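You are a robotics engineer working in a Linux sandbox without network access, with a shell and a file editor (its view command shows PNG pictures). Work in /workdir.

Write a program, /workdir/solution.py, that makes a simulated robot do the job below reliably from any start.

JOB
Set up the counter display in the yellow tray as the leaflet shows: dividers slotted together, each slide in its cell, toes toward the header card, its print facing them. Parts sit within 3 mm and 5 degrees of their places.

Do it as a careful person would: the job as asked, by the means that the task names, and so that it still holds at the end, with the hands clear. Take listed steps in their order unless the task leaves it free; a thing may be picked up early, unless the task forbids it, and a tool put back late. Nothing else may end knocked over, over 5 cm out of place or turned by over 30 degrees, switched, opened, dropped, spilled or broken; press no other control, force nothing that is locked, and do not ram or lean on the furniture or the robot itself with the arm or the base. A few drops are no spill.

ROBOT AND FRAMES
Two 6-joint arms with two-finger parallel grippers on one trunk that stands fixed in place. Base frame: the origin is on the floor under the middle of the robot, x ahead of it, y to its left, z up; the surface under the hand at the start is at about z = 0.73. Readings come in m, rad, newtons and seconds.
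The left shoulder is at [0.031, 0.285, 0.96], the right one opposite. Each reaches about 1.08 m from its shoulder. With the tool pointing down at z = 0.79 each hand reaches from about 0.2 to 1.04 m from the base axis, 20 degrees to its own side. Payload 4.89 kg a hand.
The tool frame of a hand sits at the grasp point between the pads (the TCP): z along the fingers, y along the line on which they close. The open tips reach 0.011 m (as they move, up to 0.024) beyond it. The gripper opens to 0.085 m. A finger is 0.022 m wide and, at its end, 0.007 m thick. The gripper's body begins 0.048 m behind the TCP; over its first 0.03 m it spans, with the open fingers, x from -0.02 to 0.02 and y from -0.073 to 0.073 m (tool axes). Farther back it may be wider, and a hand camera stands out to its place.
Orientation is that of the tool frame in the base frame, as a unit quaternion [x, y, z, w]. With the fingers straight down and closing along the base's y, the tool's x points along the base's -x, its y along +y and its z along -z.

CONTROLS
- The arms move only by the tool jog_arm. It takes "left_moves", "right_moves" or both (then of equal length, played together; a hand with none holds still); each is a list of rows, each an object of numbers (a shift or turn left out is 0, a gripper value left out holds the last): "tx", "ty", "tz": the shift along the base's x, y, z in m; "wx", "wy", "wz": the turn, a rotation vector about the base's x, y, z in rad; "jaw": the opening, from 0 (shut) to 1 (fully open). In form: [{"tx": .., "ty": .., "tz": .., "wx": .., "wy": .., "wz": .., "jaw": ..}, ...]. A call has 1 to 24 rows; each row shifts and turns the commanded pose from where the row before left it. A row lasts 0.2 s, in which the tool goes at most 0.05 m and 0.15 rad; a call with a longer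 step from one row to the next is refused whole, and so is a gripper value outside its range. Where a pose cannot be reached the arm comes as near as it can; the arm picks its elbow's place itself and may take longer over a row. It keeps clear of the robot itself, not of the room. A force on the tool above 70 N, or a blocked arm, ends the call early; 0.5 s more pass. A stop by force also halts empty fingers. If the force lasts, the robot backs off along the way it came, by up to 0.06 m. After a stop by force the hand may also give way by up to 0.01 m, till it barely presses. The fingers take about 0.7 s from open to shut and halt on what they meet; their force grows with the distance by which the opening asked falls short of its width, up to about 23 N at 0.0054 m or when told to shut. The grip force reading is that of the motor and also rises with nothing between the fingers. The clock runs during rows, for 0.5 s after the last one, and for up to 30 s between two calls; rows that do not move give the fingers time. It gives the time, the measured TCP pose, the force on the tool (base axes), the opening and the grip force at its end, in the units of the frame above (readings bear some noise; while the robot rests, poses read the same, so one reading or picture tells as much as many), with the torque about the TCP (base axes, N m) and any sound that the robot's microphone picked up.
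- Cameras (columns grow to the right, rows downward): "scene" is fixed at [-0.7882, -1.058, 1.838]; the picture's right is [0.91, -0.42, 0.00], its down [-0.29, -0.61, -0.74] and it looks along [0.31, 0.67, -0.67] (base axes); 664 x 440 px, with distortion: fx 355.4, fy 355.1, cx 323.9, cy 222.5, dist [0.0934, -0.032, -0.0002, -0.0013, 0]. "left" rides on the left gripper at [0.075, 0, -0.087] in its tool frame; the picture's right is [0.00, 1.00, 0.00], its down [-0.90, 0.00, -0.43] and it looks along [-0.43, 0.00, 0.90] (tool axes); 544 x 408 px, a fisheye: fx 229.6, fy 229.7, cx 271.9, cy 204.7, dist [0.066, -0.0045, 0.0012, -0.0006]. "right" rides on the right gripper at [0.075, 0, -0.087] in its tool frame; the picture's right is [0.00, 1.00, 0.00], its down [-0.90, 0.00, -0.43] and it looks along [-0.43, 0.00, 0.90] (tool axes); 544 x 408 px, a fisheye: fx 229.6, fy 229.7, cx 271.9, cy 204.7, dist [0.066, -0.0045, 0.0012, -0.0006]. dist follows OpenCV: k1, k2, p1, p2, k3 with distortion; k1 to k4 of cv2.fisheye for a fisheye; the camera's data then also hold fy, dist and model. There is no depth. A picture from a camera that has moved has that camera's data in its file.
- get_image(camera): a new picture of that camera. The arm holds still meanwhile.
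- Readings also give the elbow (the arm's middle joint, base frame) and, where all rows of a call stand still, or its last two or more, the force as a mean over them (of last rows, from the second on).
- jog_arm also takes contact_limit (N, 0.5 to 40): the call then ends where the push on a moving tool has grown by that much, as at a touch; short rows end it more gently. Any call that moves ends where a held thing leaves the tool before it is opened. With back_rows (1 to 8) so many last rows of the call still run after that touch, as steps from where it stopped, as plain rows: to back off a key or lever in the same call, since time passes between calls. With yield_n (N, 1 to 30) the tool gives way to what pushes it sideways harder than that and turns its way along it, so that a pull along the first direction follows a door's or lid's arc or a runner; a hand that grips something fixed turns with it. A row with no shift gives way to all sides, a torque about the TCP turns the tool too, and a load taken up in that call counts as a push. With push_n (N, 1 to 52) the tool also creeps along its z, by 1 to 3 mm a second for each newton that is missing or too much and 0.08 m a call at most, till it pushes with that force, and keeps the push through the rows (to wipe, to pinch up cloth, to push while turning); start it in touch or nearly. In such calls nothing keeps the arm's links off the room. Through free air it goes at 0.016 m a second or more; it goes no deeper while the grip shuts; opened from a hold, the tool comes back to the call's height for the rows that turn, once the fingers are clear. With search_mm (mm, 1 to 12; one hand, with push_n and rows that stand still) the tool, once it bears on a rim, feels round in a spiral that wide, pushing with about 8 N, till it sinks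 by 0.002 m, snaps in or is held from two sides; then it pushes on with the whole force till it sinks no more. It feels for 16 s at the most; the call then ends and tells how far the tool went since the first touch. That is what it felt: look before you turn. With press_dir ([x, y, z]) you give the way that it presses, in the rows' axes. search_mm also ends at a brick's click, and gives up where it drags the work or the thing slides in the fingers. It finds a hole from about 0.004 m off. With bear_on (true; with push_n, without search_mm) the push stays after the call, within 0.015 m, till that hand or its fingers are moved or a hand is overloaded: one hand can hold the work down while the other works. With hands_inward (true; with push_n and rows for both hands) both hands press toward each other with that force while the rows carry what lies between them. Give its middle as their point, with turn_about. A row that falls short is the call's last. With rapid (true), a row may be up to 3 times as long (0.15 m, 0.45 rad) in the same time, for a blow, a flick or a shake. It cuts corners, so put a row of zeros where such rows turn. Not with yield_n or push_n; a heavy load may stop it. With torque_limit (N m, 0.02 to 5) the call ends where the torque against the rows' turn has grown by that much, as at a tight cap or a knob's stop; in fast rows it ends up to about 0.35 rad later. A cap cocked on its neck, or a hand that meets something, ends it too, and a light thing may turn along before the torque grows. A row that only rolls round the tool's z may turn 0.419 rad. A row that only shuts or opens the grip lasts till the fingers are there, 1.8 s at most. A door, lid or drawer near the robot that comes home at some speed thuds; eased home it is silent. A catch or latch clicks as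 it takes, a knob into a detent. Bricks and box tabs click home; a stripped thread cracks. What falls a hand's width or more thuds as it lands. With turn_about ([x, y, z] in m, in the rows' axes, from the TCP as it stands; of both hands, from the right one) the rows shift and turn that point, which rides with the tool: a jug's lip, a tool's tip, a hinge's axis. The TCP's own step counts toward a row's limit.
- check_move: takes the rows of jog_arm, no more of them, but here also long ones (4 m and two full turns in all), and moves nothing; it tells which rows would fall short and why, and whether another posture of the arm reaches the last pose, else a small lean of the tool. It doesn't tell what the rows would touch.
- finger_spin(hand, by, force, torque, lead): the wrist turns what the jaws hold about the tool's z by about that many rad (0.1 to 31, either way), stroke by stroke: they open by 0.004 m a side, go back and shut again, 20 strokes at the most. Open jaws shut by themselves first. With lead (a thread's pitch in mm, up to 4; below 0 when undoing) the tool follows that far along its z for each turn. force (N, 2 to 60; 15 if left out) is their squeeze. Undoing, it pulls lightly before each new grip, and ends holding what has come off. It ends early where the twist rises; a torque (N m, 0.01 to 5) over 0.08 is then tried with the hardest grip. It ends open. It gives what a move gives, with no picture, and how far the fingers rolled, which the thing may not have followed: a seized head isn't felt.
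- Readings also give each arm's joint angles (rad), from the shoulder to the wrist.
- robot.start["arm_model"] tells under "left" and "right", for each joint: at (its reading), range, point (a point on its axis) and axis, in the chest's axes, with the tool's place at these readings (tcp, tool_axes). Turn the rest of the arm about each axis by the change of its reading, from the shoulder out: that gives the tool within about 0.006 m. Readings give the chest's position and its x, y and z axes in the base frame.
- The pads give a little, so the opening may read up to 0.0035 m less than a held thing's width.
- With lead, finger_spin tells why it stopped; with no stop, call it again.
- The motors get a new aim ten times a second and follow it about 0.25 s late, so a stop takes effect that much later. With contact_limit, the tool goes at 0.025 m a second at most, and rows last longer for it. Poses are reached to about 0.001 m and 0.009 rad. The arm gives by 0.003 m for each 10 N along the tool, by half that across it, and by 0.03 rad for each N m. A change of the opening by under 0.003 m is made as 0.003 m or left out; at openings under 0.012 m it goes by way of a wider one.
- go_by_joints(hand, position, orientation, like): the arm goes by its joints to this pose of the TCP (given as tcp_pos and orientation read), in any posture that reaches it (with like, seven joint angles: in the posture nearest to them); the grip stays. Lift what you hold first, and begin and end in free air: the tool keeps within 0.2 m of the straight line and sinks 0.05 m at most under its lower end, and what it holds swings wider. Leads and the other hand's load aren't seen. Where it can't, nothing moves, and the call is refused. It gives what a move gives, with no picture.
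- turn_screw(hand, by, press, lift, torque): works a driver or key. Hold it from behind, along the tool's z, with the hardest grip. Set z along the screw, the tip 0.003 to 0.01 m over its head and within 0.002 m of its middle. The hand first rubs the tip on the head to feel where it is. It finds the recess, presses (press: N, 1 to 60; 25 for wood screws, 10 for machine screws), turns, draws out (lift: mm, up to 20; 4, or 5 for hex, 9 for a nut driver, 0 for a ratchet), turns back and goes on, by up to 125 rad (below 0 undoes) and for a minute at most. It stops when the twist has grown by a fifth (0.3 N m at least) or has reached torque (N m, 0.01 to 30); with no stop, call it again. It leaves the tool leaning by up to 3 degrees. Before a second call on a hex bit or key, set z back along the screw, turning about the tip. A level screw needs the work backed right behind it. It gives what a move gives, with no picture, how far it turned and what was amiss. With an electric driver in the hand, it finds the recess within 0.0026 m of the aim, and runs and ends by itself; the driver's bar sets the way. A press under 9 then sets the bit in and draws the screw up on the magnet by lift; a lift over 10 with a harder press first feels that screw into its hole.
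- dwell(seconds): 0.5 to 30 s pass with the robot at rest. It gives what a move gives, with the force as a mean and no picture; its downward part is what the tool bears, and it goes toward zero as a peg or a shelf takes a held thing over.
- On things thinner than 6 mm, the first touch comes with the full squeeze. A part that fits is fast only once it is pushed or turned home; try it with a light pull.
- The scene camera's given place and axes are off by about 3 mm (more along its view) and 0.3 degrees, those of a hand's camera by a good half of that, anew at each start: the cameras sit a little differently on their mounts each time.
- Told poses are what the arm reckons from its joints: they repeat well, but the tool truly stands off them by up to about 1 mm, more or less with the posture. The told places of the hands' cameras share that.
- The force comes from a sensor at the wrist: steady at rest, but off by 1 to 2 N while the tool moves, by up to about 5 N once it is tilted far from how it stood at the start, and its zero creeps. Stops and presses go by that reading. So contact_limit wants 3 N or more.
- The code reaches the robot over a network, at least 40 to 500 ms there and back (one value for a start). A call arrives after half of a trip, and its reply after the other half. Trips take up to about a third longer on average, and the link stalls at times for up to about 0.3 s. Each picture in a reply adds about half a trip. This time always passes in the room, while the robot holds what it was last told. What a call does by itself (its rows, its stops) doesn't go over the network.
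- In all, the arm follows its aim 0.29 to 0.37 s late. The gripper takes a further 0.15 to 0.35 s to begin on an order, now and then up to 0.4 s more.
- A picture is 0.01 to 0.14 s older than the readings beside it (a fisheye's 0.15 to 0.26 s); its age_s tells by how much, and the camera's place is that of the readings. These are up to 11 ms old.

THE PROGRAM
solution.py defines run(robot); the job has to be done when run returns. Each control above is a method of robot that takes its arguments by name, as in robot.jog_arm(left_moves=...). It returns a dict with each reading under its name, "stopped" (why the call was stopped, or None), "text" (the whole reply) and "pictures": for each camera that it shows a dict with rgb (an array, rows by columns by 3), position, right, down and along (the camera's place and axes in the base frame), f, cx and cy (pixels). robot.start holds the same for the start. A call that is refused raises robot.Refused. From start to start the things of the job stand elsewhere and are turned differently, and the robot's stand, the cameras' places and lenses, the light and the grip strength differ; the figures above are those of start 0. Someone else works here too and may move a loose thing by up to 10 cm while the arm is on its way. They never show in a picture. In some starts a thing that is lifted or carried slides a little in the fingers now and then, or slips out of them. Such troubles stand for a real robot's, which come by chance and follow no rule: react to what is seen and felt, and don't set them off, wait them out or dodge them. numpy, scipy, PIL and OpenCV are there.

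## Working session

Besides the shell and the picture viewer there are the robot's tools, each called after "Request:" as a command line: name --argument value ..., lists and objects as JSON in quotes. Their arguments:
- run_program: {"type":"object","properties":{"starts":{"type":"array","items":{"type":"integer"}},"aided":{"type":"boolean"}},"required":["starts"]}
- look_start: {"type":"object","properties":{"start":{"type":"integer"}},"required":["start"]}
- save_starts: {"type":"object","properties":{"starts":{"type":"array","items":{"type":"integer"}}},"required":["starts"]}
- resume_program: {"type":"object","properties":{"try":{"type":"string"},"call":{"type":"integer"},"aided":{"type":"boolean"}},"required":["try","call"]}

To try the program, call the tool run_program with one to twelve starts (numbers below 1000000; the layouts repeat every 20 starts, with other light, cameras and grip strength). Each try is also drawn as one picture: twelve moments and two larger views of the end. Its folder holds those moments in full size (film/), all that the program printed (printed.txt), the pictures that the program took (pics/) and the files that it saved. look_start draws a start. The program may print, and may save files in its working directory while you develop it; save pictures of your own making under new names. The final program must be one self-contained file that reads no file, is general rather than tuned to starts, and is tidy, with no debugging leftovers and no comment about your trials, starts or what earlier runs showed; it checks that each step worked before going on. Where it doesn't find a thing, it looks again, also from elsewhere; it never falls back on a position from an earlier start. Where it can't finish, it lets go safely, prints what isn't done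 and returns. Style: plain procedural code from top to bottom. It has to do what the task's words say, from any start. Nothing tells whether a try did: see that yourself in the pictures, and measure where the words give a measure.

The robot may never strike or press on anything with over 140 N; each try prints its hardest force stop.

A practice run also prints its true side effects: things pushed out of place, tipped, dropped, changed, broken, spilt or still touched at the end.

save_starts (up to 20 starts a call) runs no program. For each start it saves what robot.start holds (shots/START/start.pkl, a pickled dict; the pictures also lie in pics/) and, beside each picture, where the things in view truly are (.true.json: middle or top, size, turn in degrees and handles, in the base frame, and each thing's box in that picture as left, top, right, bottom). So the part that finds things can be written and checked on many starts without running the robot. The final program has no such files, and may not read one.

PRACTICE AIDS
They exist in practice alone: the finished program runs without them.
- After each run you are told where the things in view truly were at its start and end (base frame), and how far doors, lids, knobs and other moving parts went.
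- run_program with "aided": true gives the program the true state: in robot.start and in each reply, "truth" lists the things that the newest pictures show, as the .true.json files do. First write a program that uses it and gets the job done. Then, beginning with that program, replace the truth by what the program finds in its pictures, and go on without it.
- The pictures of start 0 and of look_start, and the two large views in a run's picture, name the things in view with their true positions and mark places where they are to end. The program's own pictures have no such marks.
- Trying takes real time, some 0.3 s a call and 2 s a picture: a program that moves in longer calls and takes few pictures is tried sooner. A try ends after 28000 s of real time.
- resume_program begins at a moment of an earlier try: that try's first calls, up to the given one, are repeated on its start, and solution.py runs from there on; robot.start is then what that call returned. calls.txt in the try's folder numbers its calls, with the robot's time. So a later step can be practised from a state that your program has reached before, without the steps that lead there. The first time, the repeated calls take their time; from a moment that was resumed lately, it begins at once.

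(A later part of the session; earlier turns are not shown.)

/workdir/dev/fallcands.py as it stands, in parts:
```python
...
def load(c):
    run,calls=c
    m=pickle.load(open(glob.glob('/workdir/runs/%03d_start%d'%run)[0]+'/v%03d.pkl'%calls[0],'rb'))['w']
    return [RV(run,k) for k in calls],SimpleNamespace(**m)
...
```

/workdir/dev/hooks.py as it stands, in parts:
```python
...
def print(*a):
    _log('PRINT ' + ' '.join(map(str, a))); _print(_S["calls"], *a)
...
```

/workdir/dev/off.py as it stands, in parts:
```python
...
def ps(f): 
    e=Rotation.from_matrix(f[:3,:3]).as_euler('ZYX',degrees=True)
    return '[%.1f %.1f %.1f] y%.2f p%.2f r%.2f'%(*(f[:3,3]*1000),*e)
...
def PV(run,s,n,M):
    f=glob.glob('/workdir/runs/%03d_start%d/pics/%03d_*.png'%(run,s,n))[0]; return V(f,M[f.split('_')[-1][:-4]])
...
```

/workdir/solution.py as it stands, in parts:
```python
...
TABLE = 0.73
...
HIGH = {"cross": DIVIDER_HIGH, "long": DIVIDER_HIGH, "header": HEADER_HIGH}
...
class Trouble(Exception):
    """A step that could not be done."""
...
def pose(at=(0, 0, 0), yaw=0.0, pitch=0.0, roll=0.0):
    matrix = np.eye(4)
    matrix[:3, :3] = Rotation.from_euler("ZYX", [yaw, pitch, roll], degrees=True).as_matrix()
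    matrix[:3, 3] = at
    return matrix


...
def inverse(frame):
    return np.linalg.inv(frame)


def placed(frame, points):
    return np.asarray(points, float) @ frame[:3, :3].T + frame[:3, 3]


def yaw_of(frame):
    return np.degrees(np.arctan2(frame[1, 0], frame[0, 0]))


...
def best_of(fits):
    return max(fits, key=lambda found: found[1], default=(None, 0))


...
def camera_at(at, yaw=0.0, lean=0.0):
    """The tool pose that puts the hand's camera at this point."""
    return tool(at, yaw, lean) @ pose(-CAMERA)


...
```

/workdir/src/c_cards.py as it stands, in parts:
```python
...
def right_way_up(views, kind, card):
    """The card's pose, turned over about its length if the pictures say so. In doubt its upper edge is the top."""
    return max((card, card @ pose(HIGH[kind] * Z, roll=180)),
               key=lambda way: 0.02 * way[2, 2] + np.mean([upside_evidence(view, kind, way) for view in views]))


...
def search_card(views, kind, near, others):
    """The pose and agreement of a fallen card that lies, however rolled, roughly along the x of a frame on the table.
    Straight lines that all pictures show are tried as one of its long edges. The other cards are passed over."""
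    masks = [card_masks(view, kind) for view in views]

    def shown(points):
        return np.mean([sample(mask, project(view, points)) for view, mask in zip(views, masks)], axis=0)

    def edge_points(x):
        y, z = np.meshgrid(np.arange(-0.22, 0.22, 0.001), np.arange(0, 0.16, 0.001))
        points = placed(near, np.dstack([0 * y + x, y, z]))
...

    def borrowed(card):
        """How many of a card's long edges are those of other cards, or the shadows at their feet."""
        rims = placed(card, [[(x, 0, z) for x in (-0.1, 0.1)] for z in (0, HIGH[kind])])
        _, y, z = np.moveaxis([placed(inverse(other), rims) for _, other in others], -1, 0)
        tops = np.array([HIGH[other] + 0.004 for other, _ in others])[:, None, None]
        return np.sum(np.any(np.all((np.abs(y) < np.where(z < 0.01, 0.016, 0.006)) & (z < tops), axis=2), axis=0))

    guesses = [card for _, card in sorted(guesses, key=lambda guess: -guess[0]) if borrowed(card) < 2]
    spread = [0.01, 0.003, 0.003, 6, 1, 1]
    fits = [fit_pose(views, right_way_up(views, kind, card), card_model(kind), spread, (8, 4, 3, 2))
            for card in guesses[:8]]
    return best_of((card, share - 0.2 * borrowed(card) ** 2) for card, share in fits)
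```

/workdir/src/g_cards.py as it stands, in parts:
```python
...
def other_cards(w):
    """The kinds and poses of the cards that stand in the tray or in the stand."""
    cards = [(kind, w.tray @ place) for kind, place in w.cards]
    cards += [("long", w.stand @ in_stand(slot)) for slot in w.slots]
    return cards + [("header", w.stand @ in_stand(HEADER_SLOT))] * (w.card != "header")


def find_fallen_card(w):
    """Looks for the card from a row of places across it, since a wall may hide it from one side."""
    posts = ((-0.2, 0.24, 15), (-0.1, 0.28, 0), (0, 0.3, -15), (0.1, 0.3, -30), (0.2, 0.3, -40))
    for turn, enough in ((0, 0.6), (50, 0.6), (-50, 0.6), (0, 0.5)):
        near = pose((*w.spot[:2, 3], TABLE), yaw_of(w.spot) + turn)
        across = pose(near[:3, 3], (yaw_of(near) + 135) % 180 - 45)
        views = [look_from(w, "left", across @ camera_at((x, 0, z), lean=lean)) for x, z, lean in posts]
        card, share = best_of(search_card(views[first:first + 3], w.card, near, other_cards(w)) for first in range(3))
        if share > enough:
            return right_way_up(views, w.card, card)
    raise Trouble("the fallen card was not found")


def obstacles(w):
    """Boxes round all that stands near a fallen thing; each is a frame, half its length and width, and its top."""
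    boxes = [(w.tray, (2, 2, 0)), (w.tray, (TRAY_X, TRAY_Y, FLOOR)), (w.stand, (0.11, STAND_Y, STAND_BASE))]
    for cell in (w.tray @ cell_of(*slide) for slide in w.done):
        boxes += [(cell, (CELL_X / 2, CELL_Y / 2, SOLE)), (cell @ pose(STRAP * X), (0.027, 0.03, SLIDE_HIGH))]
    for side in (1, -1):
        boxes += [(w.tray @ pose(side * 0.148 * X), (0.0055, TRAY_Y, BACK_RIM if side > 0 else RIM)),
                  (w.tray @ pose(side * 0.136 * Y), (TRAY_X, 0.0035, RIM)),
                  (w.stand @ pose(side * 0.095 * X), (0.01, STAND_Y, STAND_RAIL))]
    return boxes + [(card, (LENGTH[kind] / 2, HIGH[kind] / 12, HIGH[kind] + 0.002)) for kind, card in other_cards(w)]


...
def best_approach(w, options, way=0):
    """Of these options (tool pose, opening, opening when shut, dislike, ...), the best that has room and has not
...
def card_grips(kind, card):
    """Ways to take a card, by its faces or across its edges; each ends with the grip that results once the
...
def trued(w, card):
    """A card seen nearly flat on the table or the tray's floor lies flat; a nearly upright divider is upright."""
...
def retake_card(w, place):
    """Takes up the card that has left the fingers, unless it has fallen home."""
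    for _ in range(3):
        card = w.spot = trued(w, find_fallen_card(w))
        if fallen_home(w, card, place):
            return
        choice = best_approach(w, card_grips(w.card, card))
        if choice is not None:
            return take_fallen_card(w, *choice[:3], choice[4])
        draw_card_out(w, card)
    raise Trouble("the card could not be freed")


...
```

```bash
cd /workdir && python3 - <<'EOF'
p='src/c_cards.py'; s=open(p).read()
old='''    """The pose and agreement of a fallen card that lies, however rolled, roughly along the x of a frame on the table.
    Straight lines that all pictures show are tried as one of its long edges. The other cards are passed over."""'''
new='''    """Poses and scores for a fallen card that lies, however rolled, roughly along the x of a frame on the table.
    Straight lines that all pictures show are tried as one of its long edges. The other cards are passed over,
    and a pose scores less the farther it is from that frame."""'''
assert old in s; s=s.replace(old,new)
old='np.where(z < 0.01, 0.016, 0.006)'
assert old in s; s=s.replace(old,'np.where(z < 0.01, 0.016, 0.008)')
old='''    guesses = [card for _, card in sorted(guesses, key=lambda guess: -guess[0]) if borrowed(card) < 2]
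'''
new='''    def strayed(card):
        return max(0, np.hypot(*placed(inverse(near) @ card, HIGH[kind] / 2 * Z)[:2]) - 0.08)

'''+old
assert old in s; s=s.replace(old,new)
old='''    return best_of((card, share - 0.2 * borrowed(card) ** 2) for card, share in fits)'''
new='''    return [(card, share - 0.2 * borrowed(card) ** 2 - 1.5 * strayed(card)) for card, share in fits]'''
assert old in s; s=s.replace(old,new); open(p,'w').write(s)

p='src/g_cards.py'; s=open(p).read()
old=s[s.index('def find_fallen_card'):s.index('def obstacles')]
new='''def was_tried(w, card):
    """Whether the fingers have already failed on a card seen here."""
    middle = inverse(card @ pose(HIGH[w.card] / 2 * Z))
    return any(np.hypot(*placed(middle @ missed, 0.018 * Z)[1:]) < HIGH[w.card] / 2 + 0.008 for missed in w.missed)


def find_fallen_card(w):
    """Looks for the card from a row of places across it, since a wall may hide it from one side.
    Only a clear sighting replaces the spot where it was lost, so that a false one cannot lead the search astray."""
    posts = ((-0.2, 0.24, 15), (-0.1, 0.28, 0), (0, 0.3, -15), (0.1, 0.3, -30), (0.2, 0.3, -40))
    for turn, enough in ((0, 0.6), (50, 0.6), (-50, 0.6), (0, 0)):
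        near = pose((*w.spot[:2, 3], TABLE), yaw_of(w.spot) + turn)
        across = pose(near[:3, 3], (yaw_of(near) + 135) % 180 - 45)
        views = [look_from(w, "left", across @ camera_at((x, 0, z), lean=lean)) for x, z, lean in posts]
        fits = sum((search_card(views[first:first + 3], w.card, near, other_cards(w)) for first in range(3)), [])
        card, score = best_of((card, score - 0.15 * was_tried(w, card)) for card, score in fits if score > 0.5)
        if score > enough:
            card = right_way_up(views, w.card, card)
            w.spot = card if score > 0.75 else w.spot
            return card
    raise Trouble("the fallen card was not found")


'''
s=s.replace(old,new)
old='''        card = w.spot = trued(w, find_fallen_card(w))'''
assert old in s; s=s.replace(old,'''        card = trued(w, find_fallen_card(w))''')
open(p,'w').write(s)
EOF
./mk.sh final; awk 'length>120' solution.py; grep -n "search_card\|w.missed" solution.py
cat > /tmp/g717.py <<'EOF'
exec(open('/workdir/dev/off.py').read())
M,stand,groups,R=pickle.load(open('/tmp/r717.pkl','rb'))
k,tray,near,fits,card,sh,w=R[0]; w.spot=near
seq=[PV(48,717,n,M) for n in groups[168]]*4
look_from=lambda w,h,t: seq.pop(0)
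card=trued(w,find_fallen_card(w)); print('card',ps(card@pose(0.017*Z)),'spot',ps(w.spot),len(seq))
for i in range(4):
    c=best_approach(w,card_grips('long',card))
    if c is None: print('no grip'); break
    print('grip',ps(c[0]),c[1:4],'in card',ps(c[4]),'tried before',was_tried(w,card)); w.missed.append(c[0])
EOF
python3 /tmp/g717.py; cat dev/r702.py; cat dev/hooks.py; sed -n 120,140p runs/048_start717/calls.txt; cat mk.sh
```

```text
500:def search_card(views, kind, near, others):
1079:    return any(np.hypot(*placed(middle @ missed, 0.018 * Z)[1:]) < HIGH[w.card] / 2 + 0.008 for missed in w.missed)
1090:        fits = sum((search_card(views[first:first + 3], w.card, near, other_cards(w)) for first in range(3)), [])
1130:    return any(np.all(np.less(gap(target, missed), (0.015, 10))) for missed in w.missed)
1169:    w.missed.append(target)
1190:    w.missed = []
1219:        w.missed = []
1224:    w.spot, w.missed = shifted(card, way), []
1510:    w.slide, w.spot, w.missed = unset(w, colour)[0], w.tray, []
1523:    w.missed.append(guess)
1528:    w.missed = []
1600:    w.missed.append(target)
1604:    w.missed = []
card [774.0 199.3 745.4] y-18.11 p-1.45 r0.00 spot [772.9 170.0 730.0] y-17.29 p0.00 r0.00 15
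grip [742.2 209.7 765.6] y161.89 p1.45 r180.00 (0.018, 0.003, 3.3000000000000003) in card [-33.0 0.0 38.0] y180.00 p0.00 r180.00 tried before False
grip [804.9 189.2 767.2] y161.89 p1.45 r180.00 (0.018, 0.003, 3.3000000000000003) in card [33.0 0.0 38.0] y180.00 p0.00 r180.00 tried before True
grip [678.5 230.6 763.9] y161.89 p1.45 r180.00 (0.018, 0.003, 10.0) in card [-100.0 0.0 38.0] y180.00 p0.00 r180.00 tried before True
grip [748.5 207.7 764.1] y161.89 p-26.55 r180.00 (0.018, 0.003, 10.3) in card [-26.4 0.0 36.4] y180.00 p-28.00 r180.00 tried before True

_RESUME = (12, '/workdir/dev/w702.pkl')
def _patch(w):
    try:
        watch_place(w, HEADER_PLACE); see_card(w)
    except Trouble as t:
        print('patch', t, _ps(w.grip)); start_afresh(w)


# ======== development hooks (never part of the final program)
import pickle as _pk, sys as _sys, time as _time
np.set_printoptions(precision=4, suppress=True, linewidth=200)
_S = {"n": 0, "t": 0, "truth": [], "calls": 0, "w": None, "log": None, "known": []}
def _log(text):
    _S["log"].write('%3d %4.0f %s\n' % (_S["calls"], _S["t"], text)); _S["log"].flush()
_print = print
def print(*a):
    _log('PRINT ' + ' '.join(map(str, a))); _print(_S["calls"], *a)
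def _ps(f):
    e = Rotation.from_matrix(f[:3, :3]).as_euler('ZYX', degrees=True)
    return '[%.1f %.1f %.1f] y%.1f p%.1f r%.1f' % (*(f[:3, 3] * 1000), *e)
def _pt(f):
    return '[%.1f %.1f %.1f] h%.1f' % (*(f[:3, 3] * 1000), heading(f))
def _who(k=2):
    f = _sys._getframe(k); names = []
    while f is not None and f.f_code.co_name not in ("run", "work"):
        if not f.f_code.co_name.startswith(("_", "<")) and f.f_code.co_name not in ("persist", "move", 'move_card', 'look_from', 'fit_slide'): names.append(f.f_code.co_name)
        f = f.f_back
    return names
class _Robot:
    def __init__(s, r): s.r = r; s.start = r.start; s.Refused = r.Refused
    def __getattr__(s, name):
        def call(**kw):
            _S["calls"] += 1
            out = getattr(s.r, name)(**kw)
            _S["t"] = out.get("time", _S["t"]); _S["truth"] = out.get("truth", _S["truth"])
            if name == 'jog_arm':
                _S["last"] = out
                for line in out["text"].split('\n'):
                    if any(k in line.lower() for k in ('sound', 'heard', 'thud', 'click')): _log('SOUND ' + line[:200])
            return out
        return call
def _wrap(name, show):
    inner = globals()[name]
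    def _outer(*a, **k):
        out = inner(*a, **k); text = show(out, *a, **k)
        if text: _log('%s: %s' % ('<'.join(_who()[:2]), text))
        return out
    globals()[name] = _outer
def _jog(out, w, hand, steps, opening=None, **k):
    _S["w"] = w; L = _S["last"]
    return '%s %s F%s w%.1f g%.1f %s' % (hand[0], _pt(w.at[hand]), L[hand + '_contact_force'], w.width[hand] * 1000, L[hand + '_finger_force'], ('STOP ' + out[:110]) if out else '')
def _look(out, w, hand):
    _pk.dump({"mount": w.mount[hand], "tray": w.tray, "at": dict(w.at), "w": {k: v for k, v in vars(w).items() if k != 'robot'}, "truth": _S["truth"]}, open('v%03d.pkl' % _S["calls"], 'wb')); _S["n"] += 1
    new = [t for t in _S["truth"] if not any(t['name'] == k['name'] and np.linalg.norm(np.subtract(t['centre'], k['centre'])) < 0.0025 and abs(wrapped(t['yaw'] - k['yaw'])) < 2 for k in _S["known"])]
    _S["known"] += new
    return 'LOOK %s ' % hand + ' '.join('%s%s y%g t%g' % (t['name'][:7], t['centre'], t['yaw'], t['tilt']) for t in new)
def _fit(out, views, frame, model, spread, reaches=None):
    who = _who(3)
    if any(n.startswith('search') or n == 'fit_tray' for n in who): return None
    return 'fit %s sh%.2f' % (_ps(out[0]), out[1]) + (' intray %s' % _ps(inverse(_S["tray"]) @ out[0]) if "tray" in _S and 'see_stand' not in who else '')
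def _tray(out, *a, **k):
    if any(n.startswith('search') for n in _who(3)): return None
    _S["tray"] = out[0]
    return 'tray %s sh%.2f' % (_ps(out[0]), out[1])
_wrap('jog', _jog); _wrap('look', _look); _wrap('fit_pose', _fit); _wrap('fit_tray', _tray)
_wrap('fit_mount', lambda out, *a: 'mount %s tray %s sh%.2f' % (out[0] * 1000, _ps(out[1]), out[2]))
for _n in ('search_tray', 'search_stand'): _wrap(_n, lambda out, *a: 'found ' + (_ps(out) if out is not None else 'None'))
_wrap('search_slides', lambda out, v, c: c + ' ' + ' | '.join(map(_ps, out)))
_wrap('word_scores', lambda out, *a: 'WORD L%.2f R%.2f' % (out['left'], out['right']))
_wrap('seated', lambda out, *a: 'SEATED %s' % out)
_move = move
def move(w, hand, *t, **k):
    try: return _move(w, hand, *t, **k)
    except Trouble:
        _log('MOVE FAILED %s %s wanted %s slack %.3f %s' % (hand, _pt(w.at[hand]), _pt(t[-1]), slack(hand, t[-1]), _S["last"]["text"][:260].replace('\n', ' '))); raise
_persist = persist
_S["step"] = -1
def persist(w, step, *a):
    _S["step"] += 1
    if "_RESUME" in globals():
        n, f = _RESUME
        if _S["step"] < n: return
        if _S["step"] == n:
            vars(w).update(_pk.load(open(f, 'rb'))); note(w, w.robot.start)
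            if "_patch" in globals(): _patch(w)
    _pk.dump({k: v for k, v in vars(w).items() if k != 'robot'}, open('w%03d.pkl' % _S["calls"], 'wb'))
    _log('=== %d %s %s' % (_S["step"], step.__name__, a))
    return _persist(w, step, *a)
_run = run
def run(robot):
    t = _time.time(); _S["log"] = open('log.txt', 'w')
    try: (globals().get('_resume') or _run)(_Robot(robot))
    finally: print('END real %.0f s, sim %.0f s, calls %d, looks %d' % (_time.time() - t, _S["t"], _S["calls"], _S["n"]))
_wrap('search_stray', lambda out, *a: 'STRAY ' + (_ps(out) if out is not None else 'None'))
_wrap('search_card', lambda out, v, k, *a: 'CARD ' + (_ps(out[0] @ pose(HIGH[k] / 2 * Z)) + ' sh%.2f' % out[1] if out[0] is not None else 'None'))
_wrap('see_card', lambda out, w: 'GRIP %s intray %s' % (_ps(w.grip), _ps(inverse(w.tray) @ w.at["left"] @ inverse(w.grip))))
_wrap('right_way_up', lambda out, views, k, c: 'WAYUP kept %s %.3f %.3f' % (out is c, *[np.mean([upside_evidence(v, k, x) for v in views]) for x in (c, c @ pose(HIGH[k] * Z, roll=180))]))
120 333.1 s get_image
121 340.4 s jog_arm
122 340.9 s get_image
123 343.8 s jog_arm
124 344.2 s get_image
125 346.5 s jog_arm
126 349.7 s jog_arm
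127 352.1 s jog_arm
128 355.3 s jog_arm
129 358.2 s jog_arm
130 362.4 s jog_arm
131 368.0 s jog_arm
132 368.5 s get_image
133 373.4 s jog_arm
134 378.6 s jog_arm
135 379.1 s get_image
136 382.2 s jog_arm
137 382.7 s get_image
138 385.7 s jog_arm
139 386.2 s get_image
140 389.3 s jog_arm
#!/bin/bash
# mk.sh final | mk.sh [extra dev file]
cd /workdir
if [ "$1" = final ]; then cat src/*.py > solution.py; else cat src/*.py dev/hooks.py $1 > solution.py; fi
python3 -c "import ast;ast.parse(open('solution.py').read())"; python3 -m pyflakes solution.py 2>/dev/null | head
```

```bash
cd /workdir && ls && ls bak | tail -20 && wc -l solution.py && diff <(cat src/*.py) solution.py | head -5; diff bak/solution_048.py solution.py
```

```text
bak
dev
mk.sh
pics
runs
shots
solution.py
src
start0
tab.py
solution_045.py
solution_047.py
solution_048.py
solution_v1.py
src_c10a
src_c11a
src_c11b
src_c11c
src_c12a
src_c12b
src_c13a
src_c13b
src_c14a
src_c5
src_c6a
src_c7a
src_c8a
src_c9a
1817 solution.py
501,502c501,503
<     """The pose and agreement of a fallen card that lies, however rolled, roughly along the x of a frame on the table.
<     Straight lines that all pictures show are tried as one of its long edges. The other cards are passed over."""
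---
>     """Poses and scores for a fallen card that lies, however rolled, roughly along the x of a frame on the table.
>     Straight lines that all pictures show are tried as one of its long edges. The other cards are passed over,
>     and a pose scores less the farther it is from that frame."""
541c542,545
<         return np.sum(np.any(np.all((np.abs(y) < np.where(z < 0.01, 0.016, 0.006)) & (z < tops), axis=2), axis=0))
---
>         return np.sum(np.any(np.all((np.abs(y) < np.where(z < 0.01, 0.016, 0.008)) & (z < tops), axis=2), axis=0))
> 
>     def strayed(card):
>         return max(0, np.hypot(*placed(inverse(near) @ card, HIGH[kind] / 2 * Z)[:2]) - 0.08)
547c551
<     return best_of((card, share - 0.2 * borrowed(card) ** 2) for card, share in fits)
---
>     return [(card, share - 0.2 * borrowed(card) ** 2 - 1.5 * strayed(card)) for card, share in fits]
1071a1076,1081
> def was_tried(w, card):
>     """Whether the fingers have already failed on a card seen here."""
>     middle = inverse(card @ pose(HIGH[w.card] / 2 * Z))
>     return any(np.hypot(*placed(middle @ missed, 0.018 * Z)[1:]) < HIGH[w.card] / 2 + 0.008 for missed in w.missed)
> 
> 
1073c1083,1084
<     """Looks for the card from a row of places across it, since a wall may hide it from one side."""
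---
>     """Looks for the card from a row of places across it, since a wall may hide it from one side.
>     Only a clear sighting replaces the spot where it was lost, so that a false one cannot lead the search astray."""
1075c1086
<     for turn, enough in ((0, 0.6), (50, 0.6), (-50, 0.6), (0, 0.5)):
---
>     for turn, enough in ((0, 0.6), (50, 0.6), (-50, 0.6), (0, 0)):
1079,1081c1090,1095
<         card, share = best_of(search_card(views[first:first + 3], w.card, near, other_cards(w)) for first in range(3))
<         if share > enough:
<             return right_way_up(views, w.card, card)
---
>         fits = sum((search_card(views[first:first + 3], w.card, near, other_cards(w)) for first in range(3)), [])
>         card, score = best_of((card, score - 0.15 * was_tried(w, card)) for card, score in fits if score > 0.5)
>         if score > enough:
>             card = right_way_up(views, w.card, card)
>             w.spot = card if score > 0.75 else w.spot
>             return card
1239c1253
<         card = w.spot = trued(w, find_fallen_card(w))
---
>         card = trued(w, find_fallen_card(w))
```

```bash
cd /workdir && cp -r src bak/src_c14b && ./mk.sh final && cp solution.py bak/solution_049.py && python3 -m py_compile solution.py && python3 -m pyflakes solution.py 2>&1 | head; grep -n "search_card" solution.py; sed -n 1070,1105p solution.py; sed -n 1240,1290p solution.py
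```

```text
python3.13: No module named pyflakes
500:def search_card(views, kind, near, others):
1090:        fits = sum((search_card(views[first:first + 3], w.card, near, other_cards(w)) for first in range(3)), [])
    """The kinds and poses of the cards that stand in the tray or in the stand."""
    cards = [(kind, w.tray @ place) for kind, place in w.cards]
    cards += [("long", w.stand @ in_stand(slot)) for slot in w.slots]
    return cards + [("header", w.stand @ in_stand(HEADER_SLOT))] * (w.card != "header")


def was_tried(w, card):
    """Whether the fingers have already failed on a card seen here."""
    middle = inverse(card @ pose(HIGH[w.card] / 2 * Z))
    return any(np.hypot(*placed(middle @ missed, 0.018 * Z)[1:]) < HIGH[w.card] / 2 + 0.008 for missed in w.missed)


def find_fallen_card(w):
    """Looks for the card from a row of places across it, since a wall may hide it from one side.
    Only a clear sighting replaces the spot where it was lost, so that a false one cannot lead the search astray."""
    posts = ((-0.2, 0.24, 15), (-0.1, 0.28, 0), (0, 0.3, -15), (0.1, 0.3, -30), (0.2, 0.3, -40))
    for turn, enough in ((0, 0.6), (50, 0.6), (-50, 0.6), (0, 0)):
        near = pose((*w.spot[:2, 3], TABLE), yaw_of(w.spot) + turn)
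        across = pose(near[:3, 3], (yaw_of(near) + 135) % 180 - 45)
        views = [look_from(w, "left", across @ camera_at((x, 0, z), lean=lean)) for x, z, lean in posts]
        fits = sum((search_card(views[first:first + 3], w.card, near, other_cards(w)) for first in range(3)), [])
        card, score = best_of((card, score - 0.15 * was_tried(w, card)) for card, score in fits if score > 0.5)
        if score > enough:
            card = right_way_up(views, w.card, card)
            w.spot = card if score > 0.75 else w.spot
            return card
    raise Trouble("the fallen card was not found")


def obstacles(w):
    """Boxes round all that stands near a fallen thing; each is a frame, half its length and width, and its top."""
    boxes = [(w.tray, (2, 2, 0)), (w.tray, (TRAY_X, TRAY_Y, FLOOR)), (w.stand, (0.11, STAND_Y, STAND_BASE))]
    for cell in (w.tray @ cell_of(*slide) for slide in w.done):
        boxes += [(cell, (CELL_X / 2, CELL_Y / 2, SOLE)), (cell @ pose(STRAP * X), (0.027, 0.03, SLIDE_HIGH))]
    for side in (1, -1):
        boxes += [(w.tray @ pose(side * 0.148 * X), (0.0055, TRAY_Y, BACK_RIM if side > 0 else RIM)),
    middle, top = pose(HIGH[w.card] / 2 * Z), pose(HIGH[w.card] * Z)
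    x, y, z = (card @ middle)[:3, 3]
    ground = TABLE + FLOOR * (gap(card, w.tray)[0] < TRAY_Y)
    if abs(card[2, 1]) > 0.98 and z < ground + 0.0045:
        return pose((x, y, ground + CARD / 2), yaw_of(card), roll=90 * np.sign(card[2, 1])) @ inverse(middle)
    if w.card != "header" and tilt_of(card) < 22:
        return card @ top @ pose(roll=-np.degrees(np.arcsin(card[2, 1]))) @ inverse(top)
    return card


def retake_card(w, place):
    """Takes up the card that has left the fingers, unless it has fallen home."""
    for _ in range(3):
        card = trued(w, find_fallen_card(w))
        if fallen_home(w, card, place):
            return
        choice = best_approach(w, card_grips(w.card, card))
        if choice is not None:
            return take_fallen_card(w, *choice[:3], choice[4])
        draw_card_out(w, card)
    raise Trouble("the card could not be freed")


def presenting(w, middle, yaw):
    """The left tool's pose, from above and with this heading, that holds the card level with its middle here."""
    grip = pose(-HIGH[w.card] / 2 * Z) @ w.grip
    level = pose(roll=-np.degrees(np.arctan2(grip[1, 2], -grip[2, 2]))) @ grip
    return pose(middle, yaw - heading(level)) @ level


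def hold_card_aside(w):
    """Makes way for the right hand. The card waits low over the stand, where a fall would do the least harm."""
    height = (0.068 + sag(w) if w.card == "header" else 0.16) + HIGH[w.card] / 2
    target = within_reach("left", presenting(w, w.stand[:3, 3] + height * Z, yaw_of(facing(w.stand))))
    if gap(w.at["left"], target)[0] > 0.01:
        travel(w, "left", target, target[2, 3], pace=0.03)


def pass_to_right(w):
    """The right hand takes the card by its near end, with the fingers along it."""
    half, middle = LENGTH[w.card] / 2, pose(HIGH[w.card] / 2 * Z)
    over_tray = w.tray[:3, 3] + (0.068 + sag(w) + HIGH[w.card] / 2) * Z
    carry_over_tray(w)
    move(w, "left", within_reach("left", presenting(w, over_tray, yaw_of(facing(w.tray)))), pace=0.02)
    watch_from(w, w.spot[:3, 3], 100)
    see_card(w)
    park(w, "right")
    centre, yaw = placed(PASSING, half * X), yaw_of(PASSING)
    turn = 0 if presenting(w, (0, 0, 0), 0)[0, 3] > -0.04 else -180
    route = [presenting(w, centre, swing) for swing in np.linspace(0, yaw + turn, 5)]
    route.append(PASSING @ pose(roll=20) @ inverse(PASSING) @ route[-1])
```

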